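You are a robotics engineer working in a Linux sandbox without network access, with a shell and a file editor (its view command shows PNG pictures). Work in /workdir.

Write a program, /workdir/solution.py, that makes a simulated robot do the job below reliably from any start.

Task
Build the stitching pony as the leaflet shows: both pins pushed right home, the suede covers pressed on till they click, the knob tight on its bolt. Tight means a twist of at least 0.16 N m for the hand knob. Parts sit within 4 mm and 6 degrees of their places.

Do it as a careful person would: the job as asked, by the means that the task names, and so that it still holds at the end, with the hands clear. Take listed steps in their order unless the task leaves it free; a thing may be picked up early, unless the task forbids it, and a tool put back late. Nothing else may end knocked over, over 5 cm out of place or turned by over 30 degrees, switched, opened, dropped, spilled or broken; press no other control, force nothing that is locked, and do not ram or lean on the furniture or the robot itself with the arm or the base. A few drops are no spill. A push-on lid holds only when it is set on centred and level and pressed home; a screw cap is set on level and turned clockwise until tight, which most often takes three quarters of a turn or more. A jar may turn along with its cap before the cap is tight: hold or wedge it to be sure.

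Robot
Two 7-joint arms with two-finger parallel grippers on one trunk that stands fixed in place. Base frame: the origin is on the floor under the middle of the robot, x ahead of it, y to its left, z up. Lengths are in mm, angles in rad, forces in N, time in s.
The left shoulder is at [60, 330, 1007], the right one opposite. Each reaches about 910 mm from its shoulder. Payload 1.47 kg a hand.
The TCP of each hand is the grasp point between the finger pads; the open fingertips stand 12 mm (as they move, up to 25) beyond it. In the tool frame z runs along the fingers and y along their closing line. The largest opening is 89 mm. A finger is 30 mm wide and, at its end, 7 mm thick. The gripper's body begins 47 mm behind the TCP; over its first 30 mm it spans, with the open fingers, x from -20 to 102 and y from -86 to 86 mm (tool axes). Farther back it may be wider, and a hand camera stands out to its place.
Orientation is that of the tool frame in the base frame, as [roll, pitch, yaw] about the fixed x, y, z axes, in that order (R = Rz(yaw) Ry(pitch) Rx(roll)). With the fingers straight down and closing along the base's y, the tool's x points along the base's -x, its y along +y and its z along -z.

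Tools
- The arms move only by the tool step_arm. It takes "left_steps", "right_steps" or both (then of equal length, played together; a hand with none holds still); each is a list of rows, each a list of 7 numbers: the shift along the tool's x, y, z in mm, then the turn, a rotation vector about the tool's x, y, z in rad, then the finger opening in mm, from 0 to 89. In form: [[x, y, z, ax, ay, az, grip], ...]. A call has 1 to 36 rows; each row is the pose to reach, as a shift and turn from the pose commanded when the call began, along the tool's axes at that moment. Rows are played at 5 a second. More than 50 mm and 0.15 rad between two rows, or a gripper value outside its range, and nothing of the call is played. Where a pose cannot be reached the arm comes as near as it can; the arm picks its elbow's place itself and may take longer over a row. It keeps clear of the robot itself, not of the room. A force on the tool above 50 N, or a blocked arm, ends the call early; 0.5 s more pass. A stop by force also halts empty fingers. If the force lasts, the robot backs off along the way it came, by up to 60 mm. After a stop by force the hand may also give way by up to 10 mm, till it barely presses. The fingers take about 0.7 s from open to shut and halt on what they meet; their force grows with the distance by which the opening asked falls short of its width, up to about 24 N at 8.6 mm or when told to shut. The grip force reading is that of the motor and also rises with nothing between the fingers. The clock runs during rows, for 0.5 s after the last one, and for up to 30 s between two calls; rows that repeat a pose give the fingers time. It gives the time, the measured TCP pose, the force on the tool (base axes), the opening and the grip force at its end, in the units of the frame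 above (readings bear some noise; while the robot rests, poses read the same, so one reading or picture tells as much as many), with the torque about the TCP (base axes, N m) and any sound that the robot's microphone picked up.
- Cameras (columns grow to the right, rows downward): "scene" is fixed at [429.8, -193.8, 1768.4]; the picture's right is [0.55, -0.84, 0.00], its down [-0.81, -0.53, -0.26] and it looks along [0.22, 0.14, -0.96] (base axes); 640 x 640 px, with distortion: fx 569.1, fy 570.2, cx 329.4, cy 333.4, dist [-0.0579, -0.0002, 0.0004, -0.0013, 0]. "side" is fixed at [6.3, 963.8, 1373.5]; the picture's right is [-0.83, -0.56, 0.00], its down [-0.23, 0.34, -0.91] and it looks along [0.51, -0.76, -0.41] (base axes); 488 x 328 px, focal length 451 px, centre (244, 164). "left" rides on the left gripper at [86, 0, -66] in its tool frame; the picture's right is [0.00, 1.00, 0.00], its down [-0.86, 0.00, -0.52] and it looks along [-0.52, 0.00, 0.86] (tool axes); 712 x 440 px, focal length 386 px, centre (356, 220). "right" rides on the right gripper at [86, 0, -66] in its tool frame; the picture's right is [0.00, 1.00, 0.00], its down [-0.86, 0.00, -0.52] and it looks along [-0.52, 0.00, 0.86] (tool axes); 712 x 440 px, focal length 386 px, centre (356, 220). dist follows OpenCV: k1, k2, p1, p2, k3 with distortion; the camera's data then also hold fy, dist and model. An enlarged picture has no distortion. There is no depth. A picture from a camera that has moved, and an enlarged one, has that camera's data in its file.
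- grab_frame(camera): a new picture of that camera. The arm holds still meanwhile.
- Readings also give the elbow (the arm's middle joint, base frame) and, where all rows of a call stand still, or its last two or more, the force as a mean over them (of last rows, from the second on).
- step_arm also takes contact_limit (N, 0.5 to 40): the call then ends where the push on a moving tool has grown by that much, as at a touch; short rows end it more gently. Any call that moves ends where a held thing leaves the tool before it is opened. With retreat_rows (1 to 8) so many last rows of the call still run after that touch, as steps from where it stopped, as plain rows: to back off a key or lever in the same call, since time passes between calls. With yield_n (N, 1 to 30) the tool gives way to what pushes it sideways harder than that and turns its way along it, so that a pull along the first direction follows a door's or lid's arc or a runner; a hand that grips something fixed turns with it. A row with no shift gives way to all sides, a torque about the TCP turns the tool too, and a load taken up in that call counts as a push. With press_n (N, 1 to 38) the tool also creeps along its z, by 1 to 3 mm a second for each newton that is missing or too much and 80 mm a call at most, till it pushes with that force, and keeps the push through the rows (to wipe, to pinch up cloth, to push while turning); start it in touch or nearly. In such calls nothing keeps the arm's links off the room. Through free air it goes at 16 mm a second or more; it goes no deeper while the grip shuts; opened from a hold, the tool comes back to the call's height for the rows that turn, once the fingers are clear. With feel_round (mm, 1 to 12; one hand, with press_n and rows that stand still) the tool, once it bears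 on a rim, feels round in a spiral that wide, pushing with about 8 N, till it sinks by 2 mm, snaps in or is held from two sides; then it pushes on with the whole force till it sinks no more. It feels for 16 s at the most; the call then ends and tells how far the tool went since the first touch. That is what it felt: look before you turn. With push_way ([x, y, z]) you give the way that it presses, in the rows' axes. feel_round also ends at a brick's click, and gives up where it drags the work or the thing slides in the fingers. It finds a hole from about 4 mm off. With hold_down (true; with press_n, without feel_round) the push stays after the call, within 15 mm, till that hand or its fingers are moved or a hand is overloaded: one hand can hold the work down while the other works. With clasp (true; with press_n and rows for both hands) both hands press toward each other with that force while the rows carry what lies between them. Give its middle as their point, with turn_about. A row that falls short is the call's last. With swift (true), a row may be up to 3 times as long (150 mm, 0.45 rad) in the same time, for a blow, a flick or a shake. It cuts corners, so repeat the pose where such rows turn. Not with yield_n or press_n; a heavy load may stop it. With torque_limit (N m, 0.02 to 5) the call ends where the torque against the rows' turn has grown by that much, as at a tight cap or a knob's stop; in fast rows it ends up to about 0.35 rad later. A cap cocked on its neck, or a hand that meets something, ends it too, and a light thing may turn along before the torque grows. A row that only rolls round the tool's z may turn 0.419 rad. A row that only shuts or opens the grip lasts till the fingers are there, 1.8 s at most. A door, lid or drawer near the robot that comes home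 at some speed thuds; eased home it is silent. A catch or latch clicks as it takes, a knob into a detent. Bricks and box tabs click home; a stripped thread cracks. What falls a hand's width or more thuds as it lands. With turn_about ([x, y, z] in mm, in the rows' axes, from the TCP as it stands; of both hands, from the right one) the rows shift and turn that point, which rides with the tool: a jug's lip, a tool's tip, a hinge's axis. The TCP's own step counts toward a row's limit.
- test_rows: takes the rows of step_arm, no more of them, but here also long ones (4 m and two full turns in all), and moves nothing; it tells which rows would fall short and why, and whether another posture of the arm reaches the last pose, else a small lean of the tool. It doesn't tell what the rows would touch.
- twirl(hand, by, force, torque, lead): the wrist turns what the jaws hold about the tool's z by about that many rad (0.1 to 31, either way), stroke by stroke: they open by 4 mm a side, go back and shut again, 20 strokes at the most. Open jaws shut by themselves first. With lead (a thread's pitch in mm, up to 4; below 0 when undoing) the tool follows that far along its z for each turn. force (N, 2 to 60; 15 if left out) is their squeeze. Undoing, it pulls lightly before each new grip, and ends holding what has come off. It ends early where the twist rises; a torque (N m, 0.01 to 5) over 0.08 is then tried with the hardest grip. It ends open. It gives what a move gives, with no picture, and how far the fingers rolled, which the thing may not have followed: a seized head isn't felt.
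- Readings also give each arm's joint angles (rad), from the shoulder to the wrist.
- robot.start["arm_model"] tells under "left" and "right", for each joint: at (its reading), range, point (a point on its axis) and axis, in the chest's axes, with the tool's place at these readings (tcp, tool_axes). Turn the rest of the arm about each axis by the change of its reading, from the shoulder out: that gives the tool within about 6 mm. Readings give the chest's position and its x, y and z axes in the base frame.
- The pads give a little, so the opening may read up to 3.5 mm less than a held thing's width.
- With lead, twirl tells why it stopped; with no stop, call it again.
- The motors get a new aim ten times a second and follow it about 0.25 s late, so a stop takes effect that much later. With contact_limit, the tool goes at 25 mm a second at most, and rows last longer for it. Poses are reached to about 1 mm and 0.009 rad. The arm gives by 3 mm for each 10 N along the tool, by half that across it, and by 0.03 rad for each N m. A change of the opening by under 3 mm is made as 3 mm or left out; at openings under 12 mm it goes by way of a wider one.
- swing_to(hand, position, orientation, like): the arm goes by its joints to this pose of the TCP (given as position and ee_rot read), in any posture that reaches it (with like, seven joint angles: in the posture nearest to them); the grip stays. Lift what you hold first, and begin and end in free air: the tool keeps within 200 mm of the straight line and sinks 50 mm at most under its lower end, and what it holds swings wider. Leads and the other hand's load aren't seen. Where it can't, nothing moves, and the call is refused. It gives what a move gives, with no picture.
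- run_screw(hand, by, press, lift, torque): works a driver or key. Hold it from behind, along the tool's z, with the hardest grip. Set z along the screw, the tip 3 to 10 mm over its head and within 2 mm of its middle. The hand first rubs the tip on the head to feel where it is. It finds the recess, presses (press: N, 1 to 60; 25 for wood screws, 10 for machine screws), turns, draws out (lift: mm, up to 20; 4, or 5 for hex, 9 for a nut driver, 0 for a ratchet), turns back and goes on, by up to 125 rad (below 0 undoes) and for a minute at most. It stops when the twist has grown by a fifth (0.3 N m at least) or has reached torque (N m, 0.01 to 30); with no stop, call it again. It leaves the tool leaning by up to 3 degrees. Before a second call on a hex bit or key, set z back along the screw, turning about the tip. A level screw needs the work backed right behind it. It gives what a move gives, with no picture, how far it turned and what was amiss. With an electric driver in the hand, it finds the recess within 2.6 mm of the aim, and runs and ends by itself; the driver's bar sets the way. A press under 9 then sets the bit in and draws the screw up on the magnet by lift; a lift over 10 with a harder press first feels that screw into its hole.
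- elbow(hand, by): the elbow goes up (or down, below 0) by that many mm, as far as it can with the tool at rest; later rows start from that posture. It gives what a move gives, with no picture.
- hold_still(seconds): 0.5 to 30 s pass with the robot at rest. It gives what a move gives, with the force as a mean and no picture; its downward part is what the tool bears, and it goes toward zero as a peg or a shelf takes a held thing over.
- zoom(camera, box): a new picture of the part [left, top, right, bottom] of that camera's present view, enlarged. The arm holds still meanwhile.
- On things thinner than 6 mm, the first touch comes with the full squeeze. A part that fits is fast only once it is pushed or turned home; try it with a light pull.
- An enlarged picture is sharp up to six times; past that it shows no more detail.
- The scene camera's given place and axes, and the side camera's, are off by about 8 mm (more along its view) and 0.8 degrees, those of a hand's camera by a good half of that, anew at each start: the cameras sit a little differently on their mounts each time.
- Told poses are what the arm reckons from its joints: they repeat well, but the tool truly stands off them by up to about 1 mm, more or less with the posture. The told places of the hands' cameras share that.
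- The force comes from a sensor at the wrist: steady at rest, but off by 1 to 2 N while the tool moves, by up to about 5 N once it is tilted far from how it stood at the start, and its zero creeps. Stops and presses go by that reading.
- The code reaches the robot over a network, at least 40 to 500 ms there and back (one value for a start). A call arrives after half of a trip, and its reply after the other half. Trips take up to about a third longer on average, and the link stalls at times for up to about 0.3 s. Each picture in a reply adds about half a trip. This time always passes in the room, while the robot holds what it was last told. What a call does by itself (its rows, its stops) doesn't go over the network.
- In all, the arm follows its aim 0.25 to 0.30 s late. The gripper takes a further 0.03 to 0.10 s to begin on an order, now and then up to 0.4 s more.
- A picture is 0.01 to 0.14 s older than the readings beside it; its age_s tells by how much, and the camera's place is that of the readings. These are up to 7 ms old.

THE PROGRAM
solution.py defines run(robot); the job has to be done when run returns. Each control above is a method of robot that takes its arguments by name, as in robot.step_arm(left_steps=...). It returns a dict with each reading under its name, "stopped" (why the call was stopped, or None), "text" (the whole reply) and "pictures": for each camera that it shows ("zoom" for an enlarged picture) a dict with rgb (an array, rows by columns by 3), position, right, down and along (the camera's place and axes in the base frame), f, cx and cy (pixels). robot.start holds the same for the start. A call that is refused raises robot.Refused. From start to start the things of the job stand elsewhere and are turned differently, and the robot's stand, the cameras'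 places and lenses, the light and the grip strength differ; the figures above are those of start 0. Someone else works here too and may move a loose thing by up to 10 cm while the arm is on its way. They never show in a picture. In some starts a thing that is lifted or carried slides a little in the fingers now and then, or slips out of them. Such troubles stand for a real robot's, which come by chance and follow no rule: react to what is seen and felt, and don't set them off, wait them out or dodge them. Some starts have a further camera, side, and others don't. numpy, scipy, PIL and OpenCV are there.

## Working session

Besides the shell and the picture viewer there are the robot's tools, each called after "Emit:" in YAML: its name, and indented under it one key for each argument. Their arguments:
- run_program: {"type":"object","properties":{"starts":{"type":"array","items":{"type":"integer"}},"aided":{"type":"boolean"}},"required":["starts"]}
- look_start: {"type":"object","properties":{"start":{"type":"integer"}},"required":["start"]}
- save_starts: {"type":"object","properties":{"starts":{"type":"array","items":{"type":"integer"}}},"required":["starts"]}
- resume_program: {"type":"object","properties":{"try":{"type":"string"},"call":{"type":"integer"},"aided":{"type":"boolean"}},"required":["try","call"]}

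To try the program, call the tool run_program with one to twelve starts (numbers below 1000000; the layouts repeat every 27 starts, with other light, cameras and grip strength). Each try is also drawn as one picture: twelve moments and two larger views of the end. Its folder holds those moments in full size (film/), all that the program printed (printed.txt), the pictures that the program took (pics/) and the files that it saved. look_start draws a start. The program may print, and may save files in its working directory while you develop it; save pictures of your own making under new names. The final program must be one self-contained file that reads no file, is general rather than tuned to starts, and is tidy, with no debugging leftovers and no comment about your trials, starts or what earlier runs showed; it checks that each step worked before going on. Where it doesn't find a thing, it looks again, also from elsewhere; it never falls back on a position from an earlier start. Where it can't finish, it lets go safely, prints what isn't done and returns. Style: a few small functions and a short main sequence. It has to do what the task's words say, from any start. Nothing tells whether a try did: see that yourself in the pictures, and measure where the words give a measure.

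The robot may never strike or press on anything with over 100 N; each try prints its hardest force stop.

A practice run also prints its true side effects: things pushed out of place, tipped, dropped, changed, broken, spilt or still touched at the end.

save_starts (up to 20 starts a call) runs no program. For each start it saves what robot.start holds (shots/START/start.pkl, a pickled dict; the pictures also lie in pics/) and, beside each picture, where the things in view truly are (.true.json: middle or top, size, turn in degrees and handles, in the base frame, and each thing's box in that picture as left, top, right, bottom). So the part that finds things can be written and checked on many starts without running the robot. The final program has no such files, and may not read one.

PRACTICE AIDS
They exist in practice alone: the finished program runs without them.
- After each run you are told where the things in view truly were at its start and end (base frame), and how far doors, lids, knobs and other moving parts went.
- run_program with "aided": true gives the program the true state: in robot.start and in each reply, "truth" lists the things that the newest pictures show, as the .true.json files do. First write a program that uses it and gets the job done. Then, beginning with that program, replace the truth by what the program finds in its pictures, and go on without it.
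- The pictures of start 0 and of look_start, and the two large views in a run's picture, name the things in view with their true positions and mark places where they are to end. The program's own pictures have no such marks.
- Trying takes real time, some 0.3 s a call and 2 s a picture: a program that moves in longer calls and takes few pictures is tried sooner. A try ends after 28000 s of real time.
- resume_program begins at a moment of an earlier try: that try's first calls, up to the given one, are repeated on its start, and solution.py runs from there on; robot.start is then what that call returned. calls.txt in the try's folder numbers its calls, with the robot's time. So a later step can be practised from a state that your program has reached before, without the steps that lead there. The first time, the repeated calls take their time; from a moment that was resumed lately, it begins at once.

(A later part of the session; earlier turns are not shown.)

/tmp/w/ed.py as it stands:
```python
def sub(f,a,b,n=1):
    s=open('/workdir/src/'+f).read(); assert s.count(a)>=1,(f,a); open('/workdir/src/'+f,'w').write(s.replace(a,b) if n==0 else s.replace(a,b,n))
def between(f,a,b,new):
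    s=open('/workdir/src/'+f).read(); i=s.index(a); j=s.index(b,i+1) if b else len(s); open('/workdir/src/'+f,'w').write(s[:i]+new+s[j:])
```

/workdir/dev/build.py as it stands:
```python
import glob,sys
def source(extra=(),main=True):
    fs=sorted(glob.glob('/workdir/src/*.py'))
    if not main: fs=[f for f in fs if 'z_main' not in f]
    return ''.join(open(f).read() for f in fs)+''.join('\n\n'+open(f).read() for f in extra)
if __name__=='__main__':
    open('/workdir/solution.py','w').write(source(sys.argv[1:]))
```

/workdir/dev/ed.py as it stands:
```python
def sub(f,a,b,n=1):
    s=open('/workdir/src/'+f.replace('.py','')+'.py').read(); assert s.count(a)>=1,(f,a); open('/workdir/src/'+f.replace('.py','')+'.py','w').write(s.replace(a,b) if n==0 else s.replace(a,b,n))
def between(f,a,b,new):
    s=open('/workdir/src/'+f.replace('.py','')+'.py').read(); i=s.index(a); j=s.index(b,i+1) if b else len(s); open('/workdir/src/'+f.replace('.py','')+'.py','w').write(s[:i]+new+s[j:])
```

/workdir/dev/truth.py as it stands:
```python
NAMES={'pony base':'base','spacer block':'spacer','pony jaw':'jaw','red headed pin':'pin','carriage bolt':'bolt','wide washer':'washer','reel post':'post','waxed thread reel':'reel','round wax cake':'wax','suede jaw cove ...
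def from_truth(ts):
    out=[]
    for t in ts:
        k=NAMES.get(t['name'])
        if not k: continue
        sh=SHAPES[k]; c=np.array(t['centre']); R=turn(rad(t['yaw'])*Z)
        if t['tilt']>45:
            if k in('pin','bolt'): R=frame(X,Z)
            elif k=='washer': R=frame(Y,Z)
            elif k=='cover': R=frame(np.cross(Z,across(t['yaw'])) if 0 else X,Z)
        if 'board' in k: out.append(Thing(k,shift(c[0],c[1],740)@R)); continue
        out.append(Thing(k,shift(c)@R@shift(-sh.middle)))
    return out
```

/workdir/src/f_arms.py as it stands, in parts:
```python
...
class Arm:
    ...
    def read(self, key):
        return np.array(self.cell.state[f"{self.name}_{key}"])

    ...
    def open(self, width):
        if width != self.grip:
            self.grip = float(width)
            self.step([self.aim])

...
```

Emit:
run_program:
  starts: [0,1,4,14,15,16,17,18,19]
  aided: true

```text
start 0: the program ran to its end; ended at 140 s after 78 calls; force stops 0; side effects: none; picture: runs/038_start0/film.png
truly, at the start (base frame, mm): pony base middle [711.0, 20.0, 769.0], turned -2.0 degrees; spacer block middle [859.0, -212.0, 768.0], turned 39.0 degrees; pony jaw middle [718.0, 304.0, 842.0], turned -90.0 degrees; red headed pin middle [638.0, 343.0, 765.0], turned -179.0 degrees; pony jaw middle [752.0, 269.0, 844.0], turned -87.0 degrees; red headed pin middle [590.0, -333.0, 765.0], turned 178.0 degrees; carriage bolt middle [570.0, 301.0, 765.0], turned 20.0 degrees; wide washer middle [670.0, -215.0, 763.0], turned -180.0 degrees; reel post middle [670.0, -370.0, 784.0], turned 90.0 degrees; waxed thread reel middle [717.0, -372.0, 772.0], turned -35.0 degrees; round wax cake middle [758.0, -241.0, 762.0], turned -118.0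 degrees; suede jaw cover middle [807.0, 193.0, 755.0], turned 3.0 degrees; suede jaw cover middle [699.0, 167.0, 754.0], turned -87.0 degrees; hand knob middle [671.0, -258.0, 762.0], turned 71.0 degrees; pony parts board middle [685.0, -290.0, 754.0], turned -90.0 degrees; jaw board middle [666.0, 296.0, 758.0], turned -87.0 degrees
truly, at the end (base frame, mm): pony base middle [605.0, 3.0, 769.0], turned -91.0 degrees; spacer block middle [859.0, -212.0, 768.0], turned 39.0 degrees; pony jaw middle [718.0, 304.0, 842.0], turned -90.0 degrees; red headed pin middle [638.0, 343.0, 765.0], turned -179.0 degrees; pony jaw middle [752.0, 269.0, 844.0], turned -87.0 degrees; red headed pin middle [590.0, -333.0, 765.0], turned 178.0 degrees; carriage bolt middle [570.0, 301.0, 765.0], turned -23.0 degrees; wide washer middle [670.0, -215.0, 763.0], turned -180.0 degrees; reel post middle [670.0, -370.0, 784.0], turned 90.0 degrees; waxed thread reel middle [717.0, -372.0, 772.0], turned -35.0 degrees; round wax cake middle [758.0, -241.0, 762.0], turned -118.0 degrees; suede jaw cover middle [807.0, 193.0, 755.0], turned 3.0 degrees; suede jaw cover middle [699.0, 167.0, 754.0], turned -87.0 degrees; hand knob middle [671.0, -258.0, 762.0], turned 71.0 degrees; jaw board middle [666.0, 296.0, 758.0], turned -87.0 degrees; pony parts board middle [685.0, -290.0, 754.0], turned -90.0 degrees
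CRASH ", line 2101, in _
    try: return old(*a,**k)
                ~~~^^^^^^^^
  File "solution.py", line 1369, in locate
    for wider in [None] * thing.sure + [high_views, tile_views, table_views]:
                 ~~~~~~~^~~~~~~~~~~~
TypeError: can't multiply sequence by non-int of type 'numpy.bool'

cpu 55 MB 233

start 1: the program ran to its end; ended at 158 s after 84 calls; force stops 0; side effects: none; picture: runs/038_start1/film.png
truly, at the start (base frame, mm): pony base middle [709.0, -14.0, 769.0], turned -7.0 degrees; spacer block middle [738.0, -171.0, 777.0], turned -75.0 degrees; pony jaw middle [720.0, 353.0, 844.0], turned -90.0 degrees; red headed pin middle [610.0, 338.0, 765.0], turned 178.0 degrees; pony jaw middle [636.0, 151.0, 757.0], turned 90.0 degrees; red headed pin middle [540.0, -333.0, 765.0], turned 178.0 degrees; carriage bolt middle [540.0, 299.0, 765.0], turned 52.0 degrees; wide washer middle [620.0, -215.0, 763.0], turned -180.0 degrees; reel post middle [620.0, -370.0, 784.0], turned 90.0 degrees; waxed thread reel middle [720.0, -370.0, 772.0], turned 90.0 degrees; round wax cake middle [689.0, -299.0, 762.0], turned -64.0 degrees; suede jaw cover middle [720.0, 205.0, 761.0], turned -90.0 degrees; suede jaw cover middle [557.0, 178.0, 756.0], turned -127.0 degrees; hand knob middle [606.0, -306.0, 762.0], turned 176.0 degrees; jaw board middle [635.0, 290.0, 758.0], turned -90.0 degrees; pony parts board middle [635.0, -290.0, 754.0], turned -90.0 degrees
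truly, at the end (base frame, mm): pony base middle [720.0, -3.0, 769.0], turned -90.0 degrees; spacer block middle [738.0, -171.0, 777.0], turned -75.0 degrees; pony jaw middle [720.0, 353.0, 844.0], turned -90.0 degrees; red headed pin middle [610.0, 338.0, 765.0], turned 178.0 degrees; pony jaw middle [636.0, 151.0, 757.0], turned 90.0 degrees; red headed pin middle [540.0, -333.0, 765.0], turned 178.0 degrees; carriage bolt middle [540.0, 299.0, 765.0], turned 52.0 degrees; wide washer middle [620.0, -215.0, 763.0], turned -180.0 degrees; reel post middle [620.0, -370.0, 784.0], turned 90.0 degrees; waxed thread reel middle [720.0, -370.0, 772.0], turned 90.0 degrees; round wax cake middle [689.0, -299.0, 762.0], turned -64.0 degrees; suede jaw cover middle [720.0, 205.0, 761.0], turned -90.0 degrees; suede jaw cover middle [557.0, 178.0, 756.0], turned -127.0 degrees; hand knob middle [606.0, -306.0, 762.0], turned 176.0 degrees; pony parts board middle [635.0, -290.0, 754.0], turned -90.0 degrees; jaw board middle [635.0, 290.0, 758.0], turned -90.0 degrees
CRASH ", line 2101, in _
    try: return old(*a,**k)
                ~~~^^^^^^^^
  File "solution.py", line 1369, in locate
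    for wider in [None] * thing.sure + [high_views, tile_views, table_views]:
                 ~~~~~~~^~~~~~~~~~~~
TypeError: can't multiply sequence by non-int of type 'numpy.bool'

cpu 61 MB 228

start 4: the program ran to its end; ended at 149 s after 81 calls; force stops 0; side effects: none; picture: runs/038_start4/film.png
truly, at the start (base frame, mm): pony base middle [565.0, 60.0, 769.0], turned 153.0 degrees; spacer block middle [693.0, -164.0, 768.0], turned -171.0 degrees; pony jaw middle [644.0, 381.0, 844.0], turned 93.0 degrees; red headed pin middle [515.0, 370.0, 765.0], turned -178.0 degrees; pony jaw middle [649.0, 312.0, 778.0], turned -141.0 degrees; red headed pin middle [418.0, -294.0, 765.0], turned -173.0 degrees; carriage bolt middle [447.0, 327.0, 765.0], turned -4.0 degrees; wide washer middle [479.0, -166.0, 763.0], turned -171.0 degrees; reel post middle [503.0, -319.0, 784.0], turned 99.0 degrees; waxed thread reel middle [601.0, -304.0, 772.0], turned 99.0 degrees; round wax cake middle [556.0, -191.0, 762.0], turned -67.0 degrees; suede jaw cover middle [697.0, 228.0, 753.0], turned 3.0 degrees; suede jaw cover middle [508.0, 261.0, 756.0], turned -137.0 degrees; hand knob middle [519.0, -260.0, 762.0], turned -107.0 degrees; jaw board middle [542.0, 324.0, 758.0], turned -87.0 degrees; pony parts board middle [505.0, -238.0, 754.0], turned -81.0 degrees
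truly, at the end (base frame, mm): pony base middle [570.0, 54.0, 769.0], turned -89.0 degrees; spacer block middle [693.0, -164.0, 768.0], turned -171.0 degrees; pony jaw middle [644.0, 381.0, 844.0], turned 93.0 degrees; red headed pin middle [515.0, 370.0, 765.0], turned -178.0 degrees; pony jaw middle [649.0, 312.0, 778.0], turned -141.0 degrees; red headed pin middle [418.0, -294.0, 765.0], turned -173.0 degrees; carriage bolt middle [447.0, 327.0, 765.0], turned -4.0 degrees; wide washer middle [479.0, -166.0, 763.0], turned -171.0 degrees; reel post middle [503.0, -319.0, 784.0], turned 99.0 degrees; waxed thread reel middle [601.0, -304.0, 772.0], turned 99.0 degrees; round wax cake middle [556.0, -191.0, 762.0], turned -67.0 degrees; suede jaw cover middle [697.0, 228.0, 753.0], turned 3.0 degrees; suede jaw cover middle [508.0, 261.0, 756.0], turned -137.0 degrees; hand knob middle [519.0, -260.0, 762.0], turned -107.0 degrees; jaw board middle [542.0, 324.0, 758.0], turned -87.0 degrees; pony parts board middle [505.0, -238.0, 754.0], turned -81.0 degrees
CRASH ", line 2101, in _
    try: return old(*a,**k)
                ~~~^^^^^^^^
  File "solution.py", line 1369, in locate
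    for wider in [None] * thing.sure + [high_views, tile_views, table_views]:
                 ~~~~~~~^~~~~~~~~~~~
TypeError: can't multiply sequence by non-int of type 'numpy.bool'

cpu 62 MB 230

start 14: the program ran to its end; ended at 156 s after 81 calls; force stops 0; side effects: none; picture: runs/038_start14/film.png
truly, at the start (base frame, mm): pony base middle [660.0, -129.0, 769.0], turned 166.0 degrees; spacer block middle [794.0, -287.0, 772.0], turned 51.0 degrees; pony jaw middle [661.0, 246.0, 763.0], turned -32.0 degrees; red headed pin middle [662.0, 293.0, 756.0], turned 145.0 degrees; pony jaw middle [723.0, 167.0, 844.0], turned -91.0 degrees; red headed pin middle [537.0, -422.0, 765.0], turned 176.0 degrees; carriage bolt middle [544.0, 207.0, 765.0], turned 37.0 degrees; wide washer middle [621.0, -307.0, 763.0], turned 178.0 degrees; reel post middle [615.0, -462.0, 784.0], turned 88.0 degrees; waxed thread reel middle [715.0, -466.0, 772.0], turned 88.0 degrees; round wax cake middle [718.0, -386.0, 762.0], turned 88.0 degrees; suede jaw cover middle [749.0, 28.0, 747.0], turned 44.0 degrees; suede jaw cover middle [571.0, 70.0, 755.0], turned -91.0 degrees; hand knob middle [618.0, -382.0, 762.0], turned 88.0 degrees; pony parts board middle [633.0, -383.0, 754.0], turned -92.0 degrees; jaw board middle [639.0, 196.0, 758.0], turned -91.0 degrees
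truly, at the end (base frame, mm): pony base middle [555.0, -114.0, 769.0], turned -90.0 degrees; spacer block middle [794.0, -287.0, 772.0], turned 51.0 degrees; pony jaw middle [661.0, 246.0, 763.0], turned -32.0 degrees; red headed pin middle [662.0, 293.0, 756.0], turned 145.0 degrees; pony jaw middle [723.0, 167.0, 844.0], turned -91.0 degrees; red headed pin middle [537.0, -422.0, 765.0], turned 176.0 degrees; carriage bolt middle [544.0, 207.0, 765.0], turned 37.0 degrees; wide washer middle [621.0, -307.0, 763.0], turned 178.0 degrees; reel post middle [615.0, -462.0, 784.0], turned 88.0 degrees; waxed thread reel middle [715.0, -466.0, 772.0], turned 88.0 degrees; round wax cake middle [718.0, -386.0, 762.0], turned 88.0 degrees; suede jaw cover middle [749.0, 28.0, 747.0], turned 44.0 degrees; suede jaw cover middle [571.0, 70.0, 755.0], turned -91.0 degrees; hand knob middle [618.0, -382.0, 762.0], turned 88.0 degrees; pony parts board middle [633.0, -383.0, 754.0], turned -92.0 degrees; jaw board middle [639.0, 196.0, 758.0], turned -91.0 degrees
CRASH ", line 2101, in _
    try: return old(*a,**k)
                ~~~^^^^^^^^
  File "solution.py", line 1369, in locate
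    for wider in [None] * thing.sure + [high_views, tile_views, table_views]:
                 ~~~~~~~^~~~~~~~~~~~
TypeError: can't multiply sequence by non-int of type 'numpy.bool'

cpu 58 MB 227

start 15: the program ran to its end; ended at 152 s after 77 calls; force stops 0; side effects: none; picture: runs/038_start15/film.png
truly, at the start (base frame, mm): pony base middle [632.0, 5.0, 769.0], turned 114.0 degrees; spacer block middle [734.0, -204.0, 768.0], turned 123.0 degrees; pony jaw middle [681.0, 348.0, 844.0], turned 121.0 degrees; red headed pin middle [565.0, 361.0, 768.0], turned 58.0 degrees; pony jaw middle [593.0, 403.0, 753.0], turned 107.0 degrees; red headed pin middle [464.0, -318.0, 765.0], turned 179.0 degrees; carriage bolt middle [497.0, 302.0, 765.0], turned 37.0 degrees; wide washer middle [543.0, -200.0, 763.0], turned -179.0 degrees; reel post middle [544.0, -355.0, 784.0], turned 91.0 degrees; waxed thread reel middle [644.0, -354.0, 772.0], turned 91.0 degrees; round wax cake middle [606.0, -256.0, 762.0], turned -12.0 degrees; suede jaw cover middle [742.0, 214.0, 754.0], turned 4.0 degrees; suede jaw cover middle [645.0, 201.0, 756.0], turned -114.0 degrees; hand knob middle [546.0, -258.0, 762.0], turned 163.0 degrees; jaw board middle [592.0, 300.0, 758.0], turned -86.0 degrees; pony parts board middle [559.0, -274.0, 754.0], turned -89.0 degrees
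truly, at the end (base frame, mm): pony base middle [510.0, 15.0, 769.0], turned -90.0 degrees; spacer block middle [734.0, -204.0, 768.0], turned 123.0 degrees; pony jaw middle [681.0, 348.0, 844.0], turned 121.0 degrees; red headed pin middle [565.0, 361.0, 768.0], turned 58.0 degrees; pony jaw middle [593.0, 403.0, 753.0], turned 107.0 degrees; red headed pin middle [464.0, -318.0, 765.0], turned 179.0 degrees; carriage bolt middle [497.0, 302.0, 765.0], turned 37.0 degrees; wide washer middle [543.0, -200.0, 763.0], turned -179.0 degrees; reel post middle [544.0, -355.0, 784.0], turned 91.0 degrees; waxed thread reel middle [644.0, -354.0, 772.0], turned 91.0 degrees; round wax cake middle [606.0, -256.0, 762.0], turned -12.0 degrees; suede jaw cover middle [742.0, 214.0, 754.0], turned 4.0 degrees; suede jaw cover middle [645.0, 201.0, 756.0], turned -114.0 degrees; hand knob middle [546.0, -258.0, 762.0], turned 163.0 degrees; jaw board middle [592.0, 300.0, 758.0], turned -86.0 degrees; pony parts board middle [559.0, -274.0, 754.0], turned -89.0 degrees
CRASH ", line 2101, in _
    try: return old(*a,**k)
                ~~~^^^^^^^^
  File "solution.py", line 1369, in locate
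    for wider in [None] * thing.sure + [high_views, tile_views, table_views]:
                 ~~~~~~~^~~~~~~~~~~~
TypeError: can't multiply sequence by non-int of type 'numpy.bool'

cpu 58 MB 230

start 16: the program ran to its end; ended at 148 s after 77 calls; force stops 0; side effects: none; picture: runs/038_start16/film.png
truly, at the start (base frame, mm): pony base middle [648.0, 36.0, 769.0], turned 7.0 degrees; spacer block middle [732.0, -73.0, 768.0], turned 173.0 degrees; pony jaw middle [525.0, 337.0, 770.0], turned -178.0 degrees; red headed pin middle [590.0, 384.0, 765.0], turned 4.0 degrees; pony jaw middle [703.0, 314.0, 844.0], turned -87.0 degrees; red headed pin middle [540.0, -283.0, 765.0], turned 178.0 degrees; carriage bolt middle [522.0, 341.0, 765.0], turned -80.0 degrees; wide washer middle [620.0, -165.0, 763.0], turned -180.0 degrees; reel post middle [620.0, -320.0, 784.0], turned 90.0 degrees; waxed thread reel middle [720.0, -320.0, 772.0], turned 90.0 degrees; round wax cake middle [698.0, -227.0, 762.0], turned -160.0 degrees; suede jaw cover middle [758.0, 200.0, 747.0], turned 74.0 degrees; suede jaw cover middle [621.0, 251.0, 761.0], turned -87.0 degrees; hand knob middle [591.0, -215.0, 762.0], turned -42.0 degrees; jaw board middle [617.0, 336.0, 758.0], turned -87.0 degrees
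truly, at the end (base frame, mm): pony base middle [556.0, 49.0, 769.0], turned -90.0 degrees; spacer block middle [732.0, -73.0, 768.0], turned 173.0 degrees; pony jaw middle [525.0, 337.0, 770.0], turned -178.0 degrees; red headed pin middle [590.0, 384.0, 765.0], turned 4.0 degrees; pony jaw middle [703.0, 314.0, 844.0], turned -87.0 degrees; red headed pin middle [540.0, -283.0, 765.0], turned 178.0 degrees; carriage bolt middle [522.0, 341.0, 765.0], turned -80.0 degrees; wide washer middle [620.0, -165.0, 763.0], turned -180.0 degrees; reel post middle [620.0, -320.0, 784.0], turned 90.0 degrees; waxed thread reel middle [720.0, -320.0, 772.0], turned 90.0 degrees; round wax cake middle [698.0, -227.0, 762.0], turned -160.0 degrees; suede jaw cover middle [758.0, 200.0, 747.0], turned 74.0 degrees; suede jaw cover middle [621.0, 251.0, 761.0], turned -87.0 degrees; hand knob middle [591.0, -215.0, 762.0], turned -42.0 degrees; jaw board middle [617.0, 336.0, 758.0], turned -87.0 degrees; pony parts board middle [635.0, -240.0, 754.0], turned -90.0 degrees
CRASH ", line 2101, in _
    try: return old(*a,**k)
                ~~~^^^^^^^^
  File "solution.py", line 1369, in locate
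    for wider in [None] * thing.sure + [high_views, tile_views, table_views]:
                 ~~~~~~~^~~~~~~~~~~~
TypeError: can't multiply sequence by non-int of type 'numpy.bool'

cpu 54 MB 229

start 17: the program ran to its end; ended at 140 s after 79 calls; force stops 0; side effects: none; picture: runs/038_start17/film.png
truly, at the start (base frame, mm): pony base middle [715.0, -50.0, 769.0], turned -90.0 degrees; spacer block middle [812.0, -106.0, 768.0], turned -56.0 degrees; pony jaw middle [750.0, 296.0, 844.0], turned -94.0 degrees; red headed pin middle [640.0, 290.0, 765.0], turned 174.0 degrees; pony jaw middle [695.0, 243.0, 844.0], turned 125.0 degrees; red headed pin middle [590.0, -383.0, 765.0], turned 178.0 degrees; carriage bolt middle [567.0, 256.0, 765.0], turned 54.0 degrees; wide washer middle [670.0, -265.0, 763.0], turned -180.0 degrees; reel post middle [670.0, -420.0, 784.0], turned 90.0 degrees; waxed thread reel middle [745.0, -428.0, 772.0], turned -49.0 degrees; round wax cake middle [762.0, -361.0, 762.0], turned 178.0 degrees; suede jaw cover middle [852.0, 129.0, 747.0], turned -179.0 degrees; suede jaw cover middle [654.0, 155.0, 761.0], turned -94.0 degrees; hand knob middle [667.0, -365.0, 762.0], turned 173.0 degrees; jaw board middle [661.0, 240.0, 758.0], turned -94.0 degrees
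truly, at the end (base frame, mm): pony base middle [599.0, -49.0, 769.0], turned -90.0 degrees; spacer block middle [812.0, -106.0, 768.0], turned -56.0 degrees; pony jaw middle [750.0, 296.0, 844.0], turned -94.0 degrees; red headed pin middle [640.0, 290.0, 765.0], turned 174.0 degrees; pony jaw middle [695.0, 243.0, 844.0], turned 125.0 degrees; red headed pin middle [590.0, -383.0, 765.0], turned 178.0 degrees; carriage bolt middle [567.0, 256.0, 765.0], turned 54.0 degrees; wide washer middle [670.0, -265.0, 763.0], turned -180.0 degrees; reel post middle [670.0, -420.0, 784.0], turned 90.0 degrees; waxed thread reel middle [745.0, -428.0, 772.0], turned -49.0 degrees; round wax cake middle [762.0, -361.0, 762.0], turned 178.0 degrees; suede jaw cover middle [852.0, 129.0, 747.0], turned -179.0 degrees; suede jaw cover middle [654.0, 155.0, 761.0], turned -94.0 degrees; hand knob middle [667.0, -365.0, 762.0], turned 173.0 degrees; pony parts board middle [685.0, -340.0, 754.0], turned -90.0 degrees; jaw board middle [661.0, 240.0, 758.0], turned -94.0 degrees
CRASH ", line 2101, in _
    try: return old(*a,**k)
                ~~~^^^^^^^^
  File "solution.py", line 1369, in locate
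    for wider in [None] * thing.sure + [high_views, tile_views, table_views]:
                 ~~~~~~~^~~~~~~~~~~~
TypeError: can't multiply sequence by non-int of type 'numpy.bool'

cpu 50 MB 227

start 18: the program ran to its end; ended at 143 s after 79 calls; force stops 0; side effects: none; picture: runs/038_start18/film.png
truly, at the start (base frame, mm): pony base middle [707.0, -165.0, 769.0], turned 99.0 degrees; spacer block middle [748.0, -359.0, 777.0], turned 62.0 degrees; pony jaw middle [763.0, 177.0, 774.0], turned 101.0 degrees; red headed pin middle [610.0, 188.0, 765.0], turned 178.0 degrees; pony jaw middle [486.0, 154.0, 754.0], turned -69.0 degrees; red headed pin middle [540.0, -483.0, 765.0], turned 178.0 degrees; carriage bolt middle [540.0, 149.0, 765.0], turned -32.0 degrees; wide washer middle [620.0, -365.0, 763.0], turned -180.0 degrees; reel post middle [620.0, -520.0, 784.0], turned 90.0 degrees; waxed thread reel middle [720.0, -520.0, 772.0], turned 90.0 degrees; round wax cake middle [685.0, -430.0, 762.0], turned 81.0 degrees; suede jaw cover middle [779.0, 29.0, 747.0], turned -14.0 degrees; suede jaw cover middle [626.0, 85.0, 756.0], turned 65.0 degrees; hand knob middle [617.0, -411.0, 762.0], turned 24.0 degrees; jaw board middle [635.0, 140.0, 758.0], turned -90.0 degrees; pony parts board middle [635.0, -440.0, 754.0], turned -90.0 degrees
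truly, at the end (base frame, mm): pony base middle [561.0, -150.0, 769.0], turned -90.0 degrees; spacer block middle [748.0, -359.0, 777.0], turned 62.0 degrees; pony jaw middle [763.0, 177.0, 774.0], turned 101.0 degrees; red headed pin middle [610.0, 188.0, 765.0], turned 178.0 degrees; pony jaw middle [486.0, 154.0, 754.0], turned -69.0 degrees; red headed pin middle [540.0, -483.0, 765.0], turned 178.0 degrees; carriage bolt middle [540.0, 149.0, 765.0], turned -32.0 degrees; wide washer middle [620.0, -365.0, 763.0], turned -180.0 degrees; reel post middle [620.0, -520.0, 784.0], turned 90.0 degrees; waxed thread reel middle [720.0, -520.0, 772.0], turned 90.0 degrees; round wax cake middle [685.0, -430.0, 762.0], turned 81.0 degrees; suede jaw cover middle [779.0, 29.0, 747.0], turned -14.0 degrees; suede jaw cover middle [626.0, 85.0, 756.0], turned 65.0 degrees; hand knob middle [617.0, -411.0, 762.0], turned 24.0 degrees; pony parts board middle [635.0, -440.0, 754.0], turned -90.0 degrees; jaw board middle [635.0, 140.0, 758.0], turned -90.0 degrees
CRASH ", line 2101, in _
    try: return old(*a,**k)
                ~~~^^^^^^^^
  File "solution.py", line 1369, in locate
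    for wider in [None] * thing.sure + [high_views, tile_views, table_views]:
                 ~~~~~~~^~~~~~~~~~~~
TypeError: can't multiply sequence by non-int of type 'numpy.bool'

cpu 55 MB 232

start 19: the program ran to its end; ended at 157 s after 80 calls; force stops 0; side effects: none; picture: runs/038_start19/film.png
truly, at the start (base frame, mm): pony base middle [624.0, 38.0, 769.0], turned -161.0 degrees; spacer block middle [673.0, -78.0, 755.0], turned -55.0 degrees; pony jaw middle [670.0, 403.0, 844.0], turned -90.0 degrees; red headed pin middle [560.0, 388.0, 765.0], turned 178.0 degrees; pony jaw middle [695.0, 342.0, 844.0], turned -109.0 degrees; red headed pin middle [477.0, -283.0, 765.0], turned 176.0 degrees; carriage bolt middle [490.0, 349.0, 765.0], turned 17.0 degrees; wide washer middle [561.0, -167.0, 763.0], turned 178.0 degrees; reel post middle [556.0, -322.0, 784.0], turned 88.0 degrees; waxed thread reel middle [656.0, -325.0, 772.0], turned 88.0 degrees; round wax cake middle [653.0, -205.0, 762.0], turned 96.0 degrees; suede jaw cover middle [667.0, 282.0, 756.0], turned -63.0 degrees; suede jaw cover middle [516.0, 208.0, 754.0], turned -90.0 degrees; hand knob middle [580.0, -214.0, 762.0], turned -72.0 degrees; jaw board middle [585.0, 340.0, 758.0], turned -90.0 degrees; pony parts board middle [573.0, -243.0, 754.0], turned -92.0 degrees
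truly, at the end (base frame, mm): pony base middle [511.0, 29.0, 769.0], turned -90.0 degrees; spacer block middle [673.0, -78.0, 755.0], turned -55.0 degrees; pony jaw middle [670.0, 403.0, 844.0], turned -90.0 degrees; red headed pin middle [560.0, 388.0, 765.0], turned 178.0 degrees; pony jaw middle [695.0, 342.0, 844.0], turned -109.0 degrees; red headed pin middle [477.0, -283.0, 765.0], turned 176.0 degrees; carriage bolt middle [490.0, 349.0, 765.0], turned 17.0 degrees; wide washer middle [561.0, -167.0, 763.0], turned 178.0 degrees; reel post middle [556.0, -322.0, 784.0], turned 88.0 degrees; waxed thread reel middle [656.0, -325.0, 772.0], turned 88.0 degrees; round wax cake middle [653.0, -205.0, 762.0], turned 96.0 degrees; suede jaw cover middle [667.0, 282.0, 756.0], turned -63.0 degrees; suede jaw cover middle [516.0, 208.0, 754.0], turned -90.0 degrees; hand knob middle [580.0, -214.0, 762.0], turned -72.0 degrees; pony parts board middle [573.0, -243.0, 754.0], turned -92.0 degrees; jaw board middle [585.0, 340.0, 758.0], turned -90.0 degrees
CRASH ", line 2101, in _
    try: return old(*a,**k)
                ~~~^^^^^^^^
  File "solution.py", line 1369, in locate
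    for wider in [None] * thing.sure + [high_views, tile_views, table_views]:
                 ~~~~~~~^~~~~~~~~~~~
TypeError: can't multiply sequence by non-int of type 'numpy.bool'

cpu 47 MB 225
```

```bash
cd /workdir; python3 - <<'EOF'
exec(open('/workdir/dev/ed.py').read())
sub('h_look','for wider in [None] * thing.sure + [high_views, tile_views, table_views]:','for wider in (None, high_views, tile_views, table_views)[not thing.sure:]:')
EOF
cat dev/fake.py; cat src/c_vision.py
```

```text
"""python3 dev/fake.py START : dry-run solution.py on a kinematic stand-in"""
import sys,os,pickle,numpy as np,time
G={}
class Refused(Exception): pass
class Fake:
    Refused=Refused
    def __init__(s,n,G):
        s.G=G; s.start=pickle.load(open(f'/workdir/shots/{n}/start.pkl','rb')); s.s={k:v for k,v in s.start.items() if k not in('pictures',)}
        s.ch={h:G['Chain'](s.s['arm_model'][h],s.s['chest position']) for h in('left','right')}; s.n=0
    def T(s,h): return s.G['pose'](s.G['Rotation'].from_euler('xyz',s.s[h+'_ee_rot']).as_matrix(),s.s[h+'_position'])
    def put(s,h,T,like):
        Q=s.ch[h].inverse(T)
        if len(Q):
            q=Q[np.abs(Q-like).max(1).argmin()]; s.s[h+'_joint angles']=q.tolist()
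        else: print('FAKE: out of reach',h,T[:3,3].round())
        s.s[h+'_position']=T[:3,3].tolist(); s.s[h+'_ee_rot']=s.G['Rotation'].from_matrix(T[:3,:3]).as_euler('xyz').tolist()
    def reply(s,**k): s.n+=1; return dict(s.s,stopped=None,text='',pictures=k)
    def step_arm(s,**k):
        for h in s.ch:
            if h+'_steps' in k:
                rows=np.array(k[h+'_steps']); assert len(rows)<=36; T0=s.T(h); last=np.eye(4)
                for r in rows:
                    D=s.G['shift'](r[:3])@s.G['turn'](r[3:6]); E=s.G['inv'](last)@D; w=s.G['rotvec'](E); last=D
                    assert np.linalg.norm(E[:3,3])<=50 and (np.linalg.norm(w)<=.15 or np.linalg.norm(w[:2])<1e-3),r
                    s.put(h,T0@D,np.array(s.s[h+'_joint angles']))
                s.s[h+'_width']=max(r[6],s.G.get('FAKE_WIDTH',[20])[0]) if r[6]==0 else r[6]; s.s['clock']+=.5+.2*len(rows)
        return s.reply()
    def swing_to(s,hand,position,orientation,like):
        s.put(hand,s.G['pose'](s.G['Rotation'].from_euler('xyz',orientation).as_matrix(),position),np.array(like)); s.s['clock']+=2; return s.reply()
    def pic(s,camera):
        if camera=='scene': return dict(s.start['pictures']['scene'])
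        C=s.T(camera)@s.G['CAMERA']
        return dict(rgb=np.full((440,712,3),99,np.uint8),f=386.,cx=356,cy=220,position=C[:3,3],right=C[:3,0],down=C[:3,1],along=C[:3,2])
    def grab_frame(s,camera): return s.reply(**{camera:s.pic(camera)})
    def zoom(s,camera,box): return s.reply(zoom=s.pic(camera))
    def __getattr__(s,n): return lambda **k: s.reply()
if __name__=='__main__':
    os.makedirs('/tmp/fake',exist_ok=True); os.chdir('/tmp/fake')
    src=open('/workdir/solution.py').read().replace("open(f'/workdir/dev/ck/{tag}.pkl','wb')","open(f'/tmp/fake/{tag}.pkl','wb')")
    src=src.replace('assert ','_=')
    src=src.replace('cell=Cell(robot); N[0]','cell=Cell(robot); [robot.put(a.name,a.chain.forward(a.chain.rest)[0],a.chain.rest) for a in cell.arms]; cell.state.update(robot.s); N[0]')
    exec(compile(src,'/workdir/solution.py','exec'),G); r=Fake(int(sys.argv[1]),G); t=time.time(); G['run'](r); print('calls',r.n,'cpu',round(time.time()-t))


# ---------------------------------------------------------------- fitting shapes to pictures

def lens():
    return Thing("lens", np.eye(4), Balls(np.zeros((1, 3)), np.zeros(1)))


class View:
    """A picture without distortion. Its lens is a Thing whose pose corrects the camera's told place."""

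    def __init__(self, picture, lens, blockers=()):
        self.f, self.lens, self.blockers = picture["f"], lens, list(blockers)
        self.centre, self.colours = np.array([picture["cx"], picture["cy"]]) - 0.5, {}
        axes = np.c_[picture["right"], picture["down"], picture["along"]]
        self.told = pose(Rotation.from_matrix(axes).as_matrix(), picture["position"])
        self.levels = [cv2.GaussianBlur(np.array(picture["rgb"], np.uint8), (0, 0), 0.7)]
        for _ in range(3):
            self.levels.append(cv2.pyrDown(self.levels[-1]))

    @property
    def T(self):
        return self.told @ self.lens.T

    @property
    def eye(self):
        return self.T[:3, 3]

    def project(self, points):
        local = apply(inv(self.T), points)
        return self.f * local[..., :2] / np.maximum(local[..., 2:], 1) + self.centre, local[..., 2]

    def rays(self, pixels):
        flat = (np.asarray(pixels) - self.centre) / self.f
        return unit(np.concatenate([flat, np.ones_like(flat[..., :1])], -1)) @ self.T[:3, :3].T

    def covers(self, pixels, border=0):
        height, width = self.levels[0].shape[:2]
        u, v = pixels[..., 0], pixels[..., 1]
        return (u > border) & (v > border) & (u < width - 1 - border) & (v < height - 1 - border)


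def in_sight(points, eye, things, margin=1.0):
    """Which points no thing hides from the eye."""
    seen, centre = np.ones(len(points), bool), points.mean(0)
    spread, sight = norm(points - centre, axis=1).max(), centre - eye
    for thing in things:
        nearest = eye + sight * np.clip((thing.middle - eye) @ sight / (sight @ sight), 0, 1)
        if norm(thing.middle - nearest) < thing.shape.radius + spread + margin:
            seen &= ~thing.hides(points, eye, margin)
    return seen


def edge_offsets(view, pixels, tangents, reach):
    """How far (px) across each pixel's tangent the likeliest edge lies, and how sure that is."""
    level = int(np.clip(np.log2(reach / 6), 0, 3))
    scale, normals = 2**level, tangents[:, ::-1] * [1, -1]
    count = int(2 * reach / scale) + 3
    steps = np.arange(-count, count + 1) / 2
    lines = pixels[:, None] / scale + steps[:, None] * normals[:, None]
    profile = np.mean([cv2.remap(view.levels[level], (lines + k * tangents[:, None]).astype(np.float32), None,
                                 cv2.INTER_CUBIC, borderMode=cv2.BORDER_REPLICATE) for k in (-1.5, 0, 1.5)], axis=0)
    slope = norm((profile[:, 2:] - profile[:, :-2]) / (profile.mean(1, keepdims=True) + 25), axis=2)
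    before, here, after, steps = slope[:, :-2], slope[:, 1:-1], slope[:, 2:], steps[2:-2]
    merit = ((here >= after) & (here > before)) * np.sqrt(here) * np.exp(-(steps * scale / reach) ** 2)
    best = np.arange(len(pixels)), merit.argmax(1)
    a, b, c = before[best], here[best], after[best]
    offsets = steps[best[1]] + np.clip((a - c) / np.minimum(a - 2 * b + c, -1e-6), -1, 1) / 4
    return offsets * scale, np.clip((b - 0.02) / 0.06, 0, 1) * (merit[best] > 0)


def match_edges(view, thing, reach, others):
    """For the thing's edges in sight: point, direction across, offset (mm), sureness and pixel size (mm)."""
    pixel, depth = view.project(thing.middle)
    if depth < 20 or not view.covers(pixel, -view.f * thing.shape.radius / depth):
        return None
    edges = thing.shape.outline(apply(inv(thing.T), view.eye))
    points = apply(thing.T, edges[:, :3])
    pixels, depth = view.project(points)
    keep = view.covers(pixels, 4) & (depth > 20)
    if keep.sum() > 2:
        keep &= in_sight(points, view.eye, [other for other in (*others, *view.blockers) if other is not thing])
    if keep.sum() < 3:
        return None
    points, pixels, size = points[keep], pixels[keep], depth[keep] / view.f
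    tangents = unit(view.project(points + 0.1 * edges[keep, 3:6] @ thing.T[:3, :3].T)[0] - pixels)
    offsets, sure = edge_offsets(view, pixels, tangents, max(2.5, reach / np.median(size)))
    normals = tangents[:, ::-1] * [1, -1]
    across = np.c_[normals, -((pixels - view.centre) * normals).sum(1) / view.f] @ view.T[:3, :3].T
    return points, across, offsets * size, sure, size


def trust(turns, shifts, T=np.eye(4), lever=(0, 0, 0)):
    """The weight of a pose known to these standard deviations along the axes of T, at this lever from the thing's middle."""
    A = np.kron(np.eye(2), T[:3, :3].T)
    A[3:, :3] = T[:3, :3].T @ np.cross(np.eye(3), lever).T
    return A.T @ np.diag(np.r_[np.ones(3) * turns, np.ones(3) * shifts] ** -2.0) @ A


def moved(thing, start):
    return np.r_[rotvec(thing.T @ inv(start.T)), thing.middle - start.middle]


LOOSE = trust(0.15, 10)
LEVEL = trust((0.001, 0.001, 0.2), (10, 10, 0.7))
MOUNT = trust(0.015, 8)


def fit(free, views, reaches, others=()):
    """Move the free things and lenses, given with their trust, until their edges lie on the pictures' edges."""
    slots = {thing: slice(6 * k, 6 * k + 6) for k, thing in enumerate(free)}
    starts, prior = {thing: thing.at(thing.T) for thing in free}, block_diag(*free.values())
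    bodies = [thing for thing in free if "lens" not in thing.kind]
    for reach in reaches:
        rows = [np.zeros((1, len(prior) + 2))]
        for view, thing in itertools.product(views, bodies):
            if found := match_edges(view, thing, reach, [*others, *bodies]):
                points, across, offsets, sure, size = found
                row, R = np.zeros((len(points), len(prior))), view.told[:3, :3]
                row[:, slots[thing]] = np.c_[np.cross(points - thing.middle, across), across]
                if view.lens in free:
                    row[:, slots[view.lens]] = -np.c_[np.cross(points - view.eye, across) @ R, across @ R]
                rows.append(np.c_[row, offsets, 0.1 * sure / (0.2**2 + size**2)])
        rows = np.vstack(rows)
        J, offsets, weights = rows[:, :-2], rows[:, -2], rows[:, -1]
        pull, step = prior @ np.concatenate([moved(*pair) for pair in starts.items()]), np.zeros(len(prior))
        for share in (1, 0.6, 0.4, 0.25, 0.25):
            JW = J.T * (weights / (1 + ((offsets - J @ step) / (reach * share)) ** 2) ** 2)
            step = np.linalg.solve(JW @ J + prior, JW @ offsets - pull)
        for thing, slot in slots.items():
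            thing.T = shift(step[slot][3:]) @ turn(step[slot][:3], thing.middle) @ thing.T


def confirmed(thing, views, others):
    """For each of the thing's edge samples in sight, how well the pictures confirm it, from 0 to 1."""
    marks = [np.zeros(5)]
    for view in views:
        if found := match_edges(view, thing, 1.2, others):
            _, _, offsets, sure, size = found
            marks.append(sure * np.exp(-((offsets / (0.6 + size)) ** 2)))
    return np.concatenate(marks)


Match = collections.namedtuple("Match", "thing share evidence")


def best_fit(guesses, views, weight, reaches, others, expected=None):
    """Fit each guess at a thing. Gives the one with the most evidence, and the share of its edges that is confirmed."""
    matches = []
    for guess in guesses:
        fit({guess: weight}, views, reaches, others)
        marks, surprise = confirmed(guess, views, others), moved(guess, expected or guess)
        matches.append(Match(guess, marks.mean(), (marks - 0.45).sum() - surprise @ weight @ surprise))
    return max(matches, key=lambda match: match.evidence)
```

```bash
cd /workdir; python3 dev/build.py; python3 -c "import solution"; rm -rf __pycache__; wc solution.py
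```

```text
 2001 12856 98446 solution.py
```

Emit:
run_program:
  starts: [6,9]

```text
start 6: the program ran to its end; ended at 1955 s after 1165 calls; force stops 0; side effects: none; picture: runs/039_start6/film.png
truly, at the start (base frame, mm): pony base middle [678.0, -162.0, 769.0], turned -52.0 degrees; spacer block middle [798.0, -337.0, 768.0], turned 46.0 degrees; pony jaw middle [557.0, 240.0, 762.0], turned -90.0 degrees; red headed pin middle [598.0, 272.0, 752.0], turned 175.0 degrees; pony jaw middle [720.0, 113.0, 844.0], turned -90.0 degrees; red headed pin middle [540.0, -483.0, 765.0], turned 178.0 degrees; carriage bolt middle [540.0, 149.0, 765.0], turned 117.0 degrees; wide washer middle [620.0, -365.0, 763.0], turned -180.0 degrees; reel post middle [620.0, -520.0, 784.0], turned 90.0 degrees; waxed thread reel middle [720.0, -520.0, 772.0], turned 90.0 degrees; round wax cake middle [710.0, -401.0, 762.0], turned -142.0 degrees; suede jaw cover middle [716.0, 1.0, 747.0], turned 83.0 degrees; suede jaw cover middle [569.0, 28.0, 756.0], turned -30.0 degrees; hand knob middle [587.0, -448.0, 762.0], turned 58.0 degrees; jaw board middle [635.0, 140.0, 758.0], turned -90.0 degrees
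truly, at the end (base frame, mm): pony base middle [631.0, -42.0, 779.0], turned -93.0 degrees; spacer block middle [631.0, -44.0, 796.0], turned 87.0 degrees; pony jaw middle [630.0, -66.0, 869.0], turned 87.0 degrees; red headed pin middle [644.0, -27.0, 793.0], turned 180.0 degrees; pony jaw middle [631.0, -34.0, 872.0], turned -93.0 degrees; red headed pin middle [618.0, -60.0, 791.0], turned 4.0 degrees; carriage bolt middle [631.0, -16.0, 875.0], turned 8.0 degrees; wide washer middle [620.0, -365.0, 763.0], turned -180.0 degrees; reel post middle [620.0, -520.0, 784.0], turned 90.0 degrees; waxed thread reel middle [720.0, -520.0, 772.0], turned 90.0 degrees; round wax cake middle [710.0, -401.0, 762.0], turned -142.0 degrees; suede jaw cover middle [631.0, -48.0, 959.0], turned 87.0 degrees; suede jaw cover middle [630.0, -65.0, 957.0], turned -93.0 degrees; hand knob middle [587.0, -448.0, 762.0], turned 58.0 degrees
Starting this step afresh: the bolt isn't home
Starting this step afresh: the bolt isn't where it was
Starting this step afresh: the bolt isn't home
Starting this step afresh: the bolt isn't home
Starting this step afresh: the bolt isn't home
Starting this step afresh: no hand can get at the bolt
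Starting this step afresh: no hand can get at the bolt
Starting this step afresh: no hand can get at the bolt
Starting this step afresh: the bolt slipped out of the left hand
Starting this step afresh: the base is nowhere to be seen
Starting this step afresh: the base is nowhere to be seen
Starting this step afresh: the base is nowhere to be seen
Starting this step afresh: the base is nowhere to be seen
Starting this step afresh: the base is nowhere to be seen
Stopped, as it failed too often. Not done: bolt, washer, knob, wax, post, reel

start 9: the program ran to its end; ended at 1192 s after 691 calls; force stops 0; side effects: none; picture: runs/039_start9/film.png
truly, at the start (base frame, mm): pony base middle [633.0, -145.0, 769.0], turned -3.0 degrees; spacer block middle [723.0, -280.0, 777.0], turned 147.0 degrees; pony jaw middle [650.0, 232.0, 844.0], turned -97.0 degrees; red headed pin middle [539.0, 228.0, 765.0], turned 171.0 degrees; pony jaw middle [639.0, 194.0, 843.0], turned 81.0 degrees; red headed pin middle [506.0, -422.0, 765.0], turned 177.0 degrees; carriage bolt middle [464.0, 198.0, 765.0], turned 38.0 degrees; wide washer middle [588.0, -305.0, 763.0], turned 179.0 degrees; reel post middle [585.0, -460.0, 784.0], turned 89.0 degrees; waxed thread reel middle [635.0, -465.0, 772.0], turned -62.0 degrees; round wax cake middle [667.0, -397.0, 762.0], turned -58.0 degrees; suede jaw cover middle [751.0, 68.0, 747.0], turned -53.0 degrees; suede jaw cover middle [518.0, 64.0, 756.0], turned -103.0 degrees; hand knob middle [594.0, -354.0, 762.0], turned -130.0 degrees; jaw board middle [558.0, 177.0, 758.0], turned -97.0 degrees; pony parts board middle [602.0, -380.0, 754.0], turned -91.0 degrees
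truly, at the end (base frame, mm): pony base middle [519.0, -125.0, 769.0], turned -90.0 degrees; spacer block middle [519.0, -125.0, 786.0], turned 90.0 degrees; pony jaw middle [519.0, -110.0, 861.0], turned -90.0 degrees; red headed pin middle [531.0, -107.0, 782.0], turned 179.0 degrees; pony jaw middle [519.0, -142.0, 861.0], turned 90.0 degrees; red headed pin middle [506.0, -142.0, 782.0], turned 0.0 degrees; carriage bolt middle [519.0, -131.0, 864.0], turned -90.0 degrees; wide washer middle [518.0, -160.0, 863.0], turned -179.0 degrees; reel post middle [520.0, -25.0, 781.0], turned -47.0 degrees; waxed thread reel middle [520.0, -25.0, 781.0], turned -161.0 degrees; round wax cake middle [519.0, -225.0, 759.0], turned 70.0 degrees; suede jaw cover middle [519.0, -134.0, 949.0], turned 90.0 degrees; suede jaw cover middle [519.0, -118.0, 949.0], turned 90.0 degrees; hand knob middle [518.0, -177.0, 863.0], turned -3.0 degrees
The pony is built.
```

View /workdir/runs/039_start6/film.png

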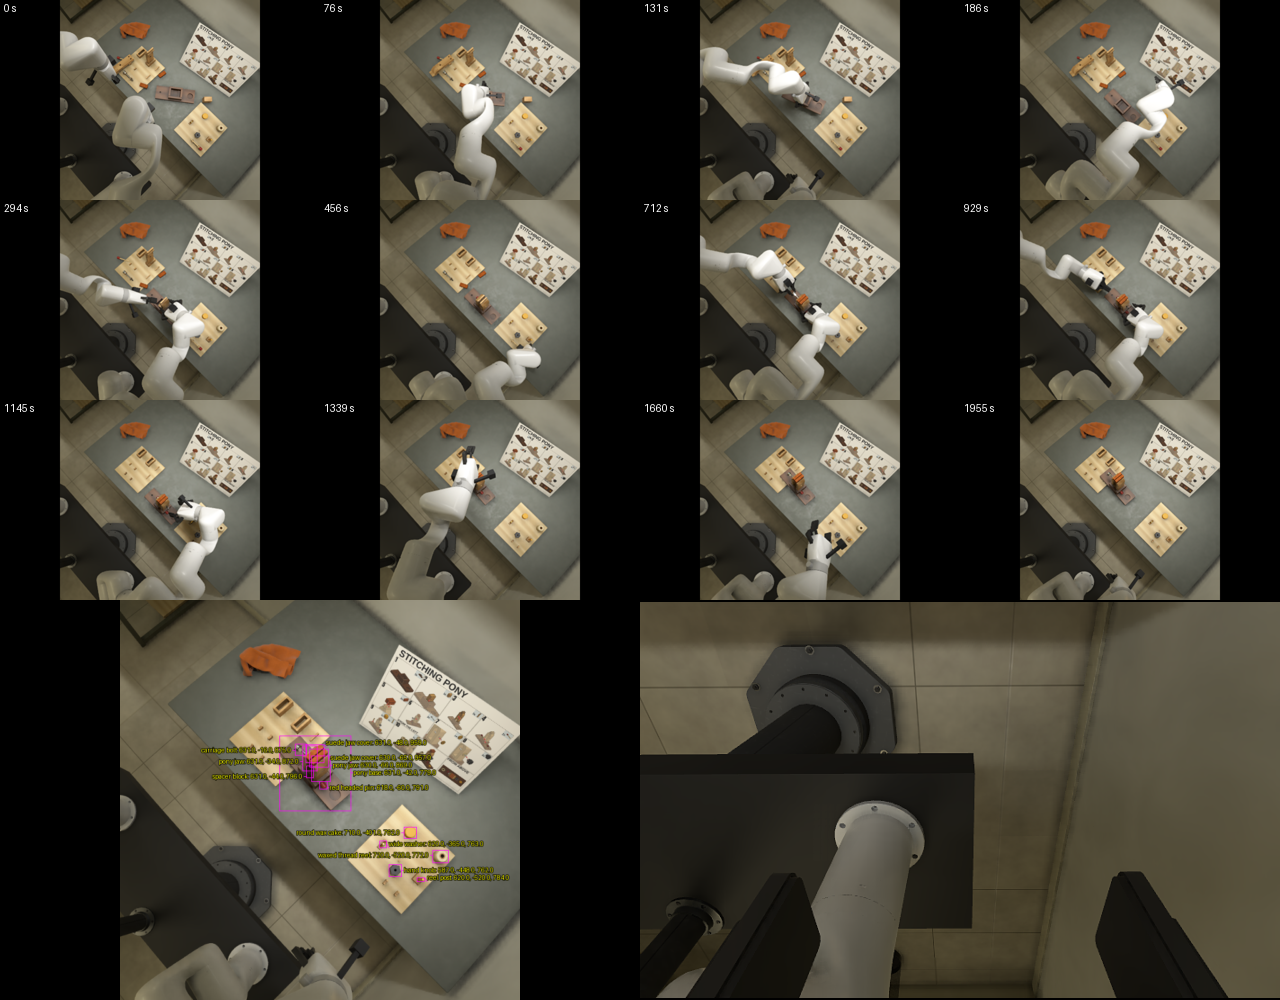

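```bash
cd /workdir/runs/039_start6; ls; ls pics | wc -l; head -c 600 calls.txt; echo; wc -l calls.txt; cat printed.txt | head -30
```

```text
calls.txt
film
film.png
pics
printed.txt
solution.py
866
1 3.5 s swing_to
2 6.7 s swing_to
3 6.8 s zoom
4 7.7 s zoom
5 7.9 s zoom
6 8.1 s zoom
7 10.7 s swing_to
8 13.1 s swing_to
9 13.2 s grab_frame
10 15.5 s swing_to
11 15.6 s grab_frame
12 17.4 s swing_to
13 17.5 s grab_frame
14 19.5 s swing_to
15 19.6 s grab_frame
16 21.8 s swing_to
17 21.9 s grab_frame
18 23.9 s swing_to
19 24.0 s grab_frame
20 25.6 s swing_to
21 27.2 s swing_to
22 29.9 s swing_to
23 30.1 s grab_frame
24 32.5 s swing_to
25 32.6 s grab_frame
26 34.5 s swing_to
27 34.6 s grab_frame
28 36.4 s swing_to
29 36.5 s grab_frame
30 38.5 s swing_to
31 38.6 s grab_frame
32 41.3 s swing_to
3
1163 calls.txt
Starting this step afresh: the bolt isn't home
Starting this step afresh: the bolt isn't where it was
Starting this step afresh: the bolt isn't home
Starting this step afresh: the bolt isn't home
Starting this step afresh: the bolt isn't home
Starting this step afresh: no hand can get at the bolt
Starting this step afresh: no hand can get at the bolt
Starting this step afresh: no hand can get at the bolt
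Starting this step afresh: the bolt slipped out of the left hand
Starting this step afresh: the base is nowhere to be seen
Starting this step afresh: the base is nowhere to be seen
Starting this step afresh: the base is nowhere to be seen
Starting this step afresh: the base is nowhere to be seen
Starting this step afresh: the base is nowhere to be seen
Stopped, as it failed too often. Not done: bolt, washer, knob, wax, post, reel
```

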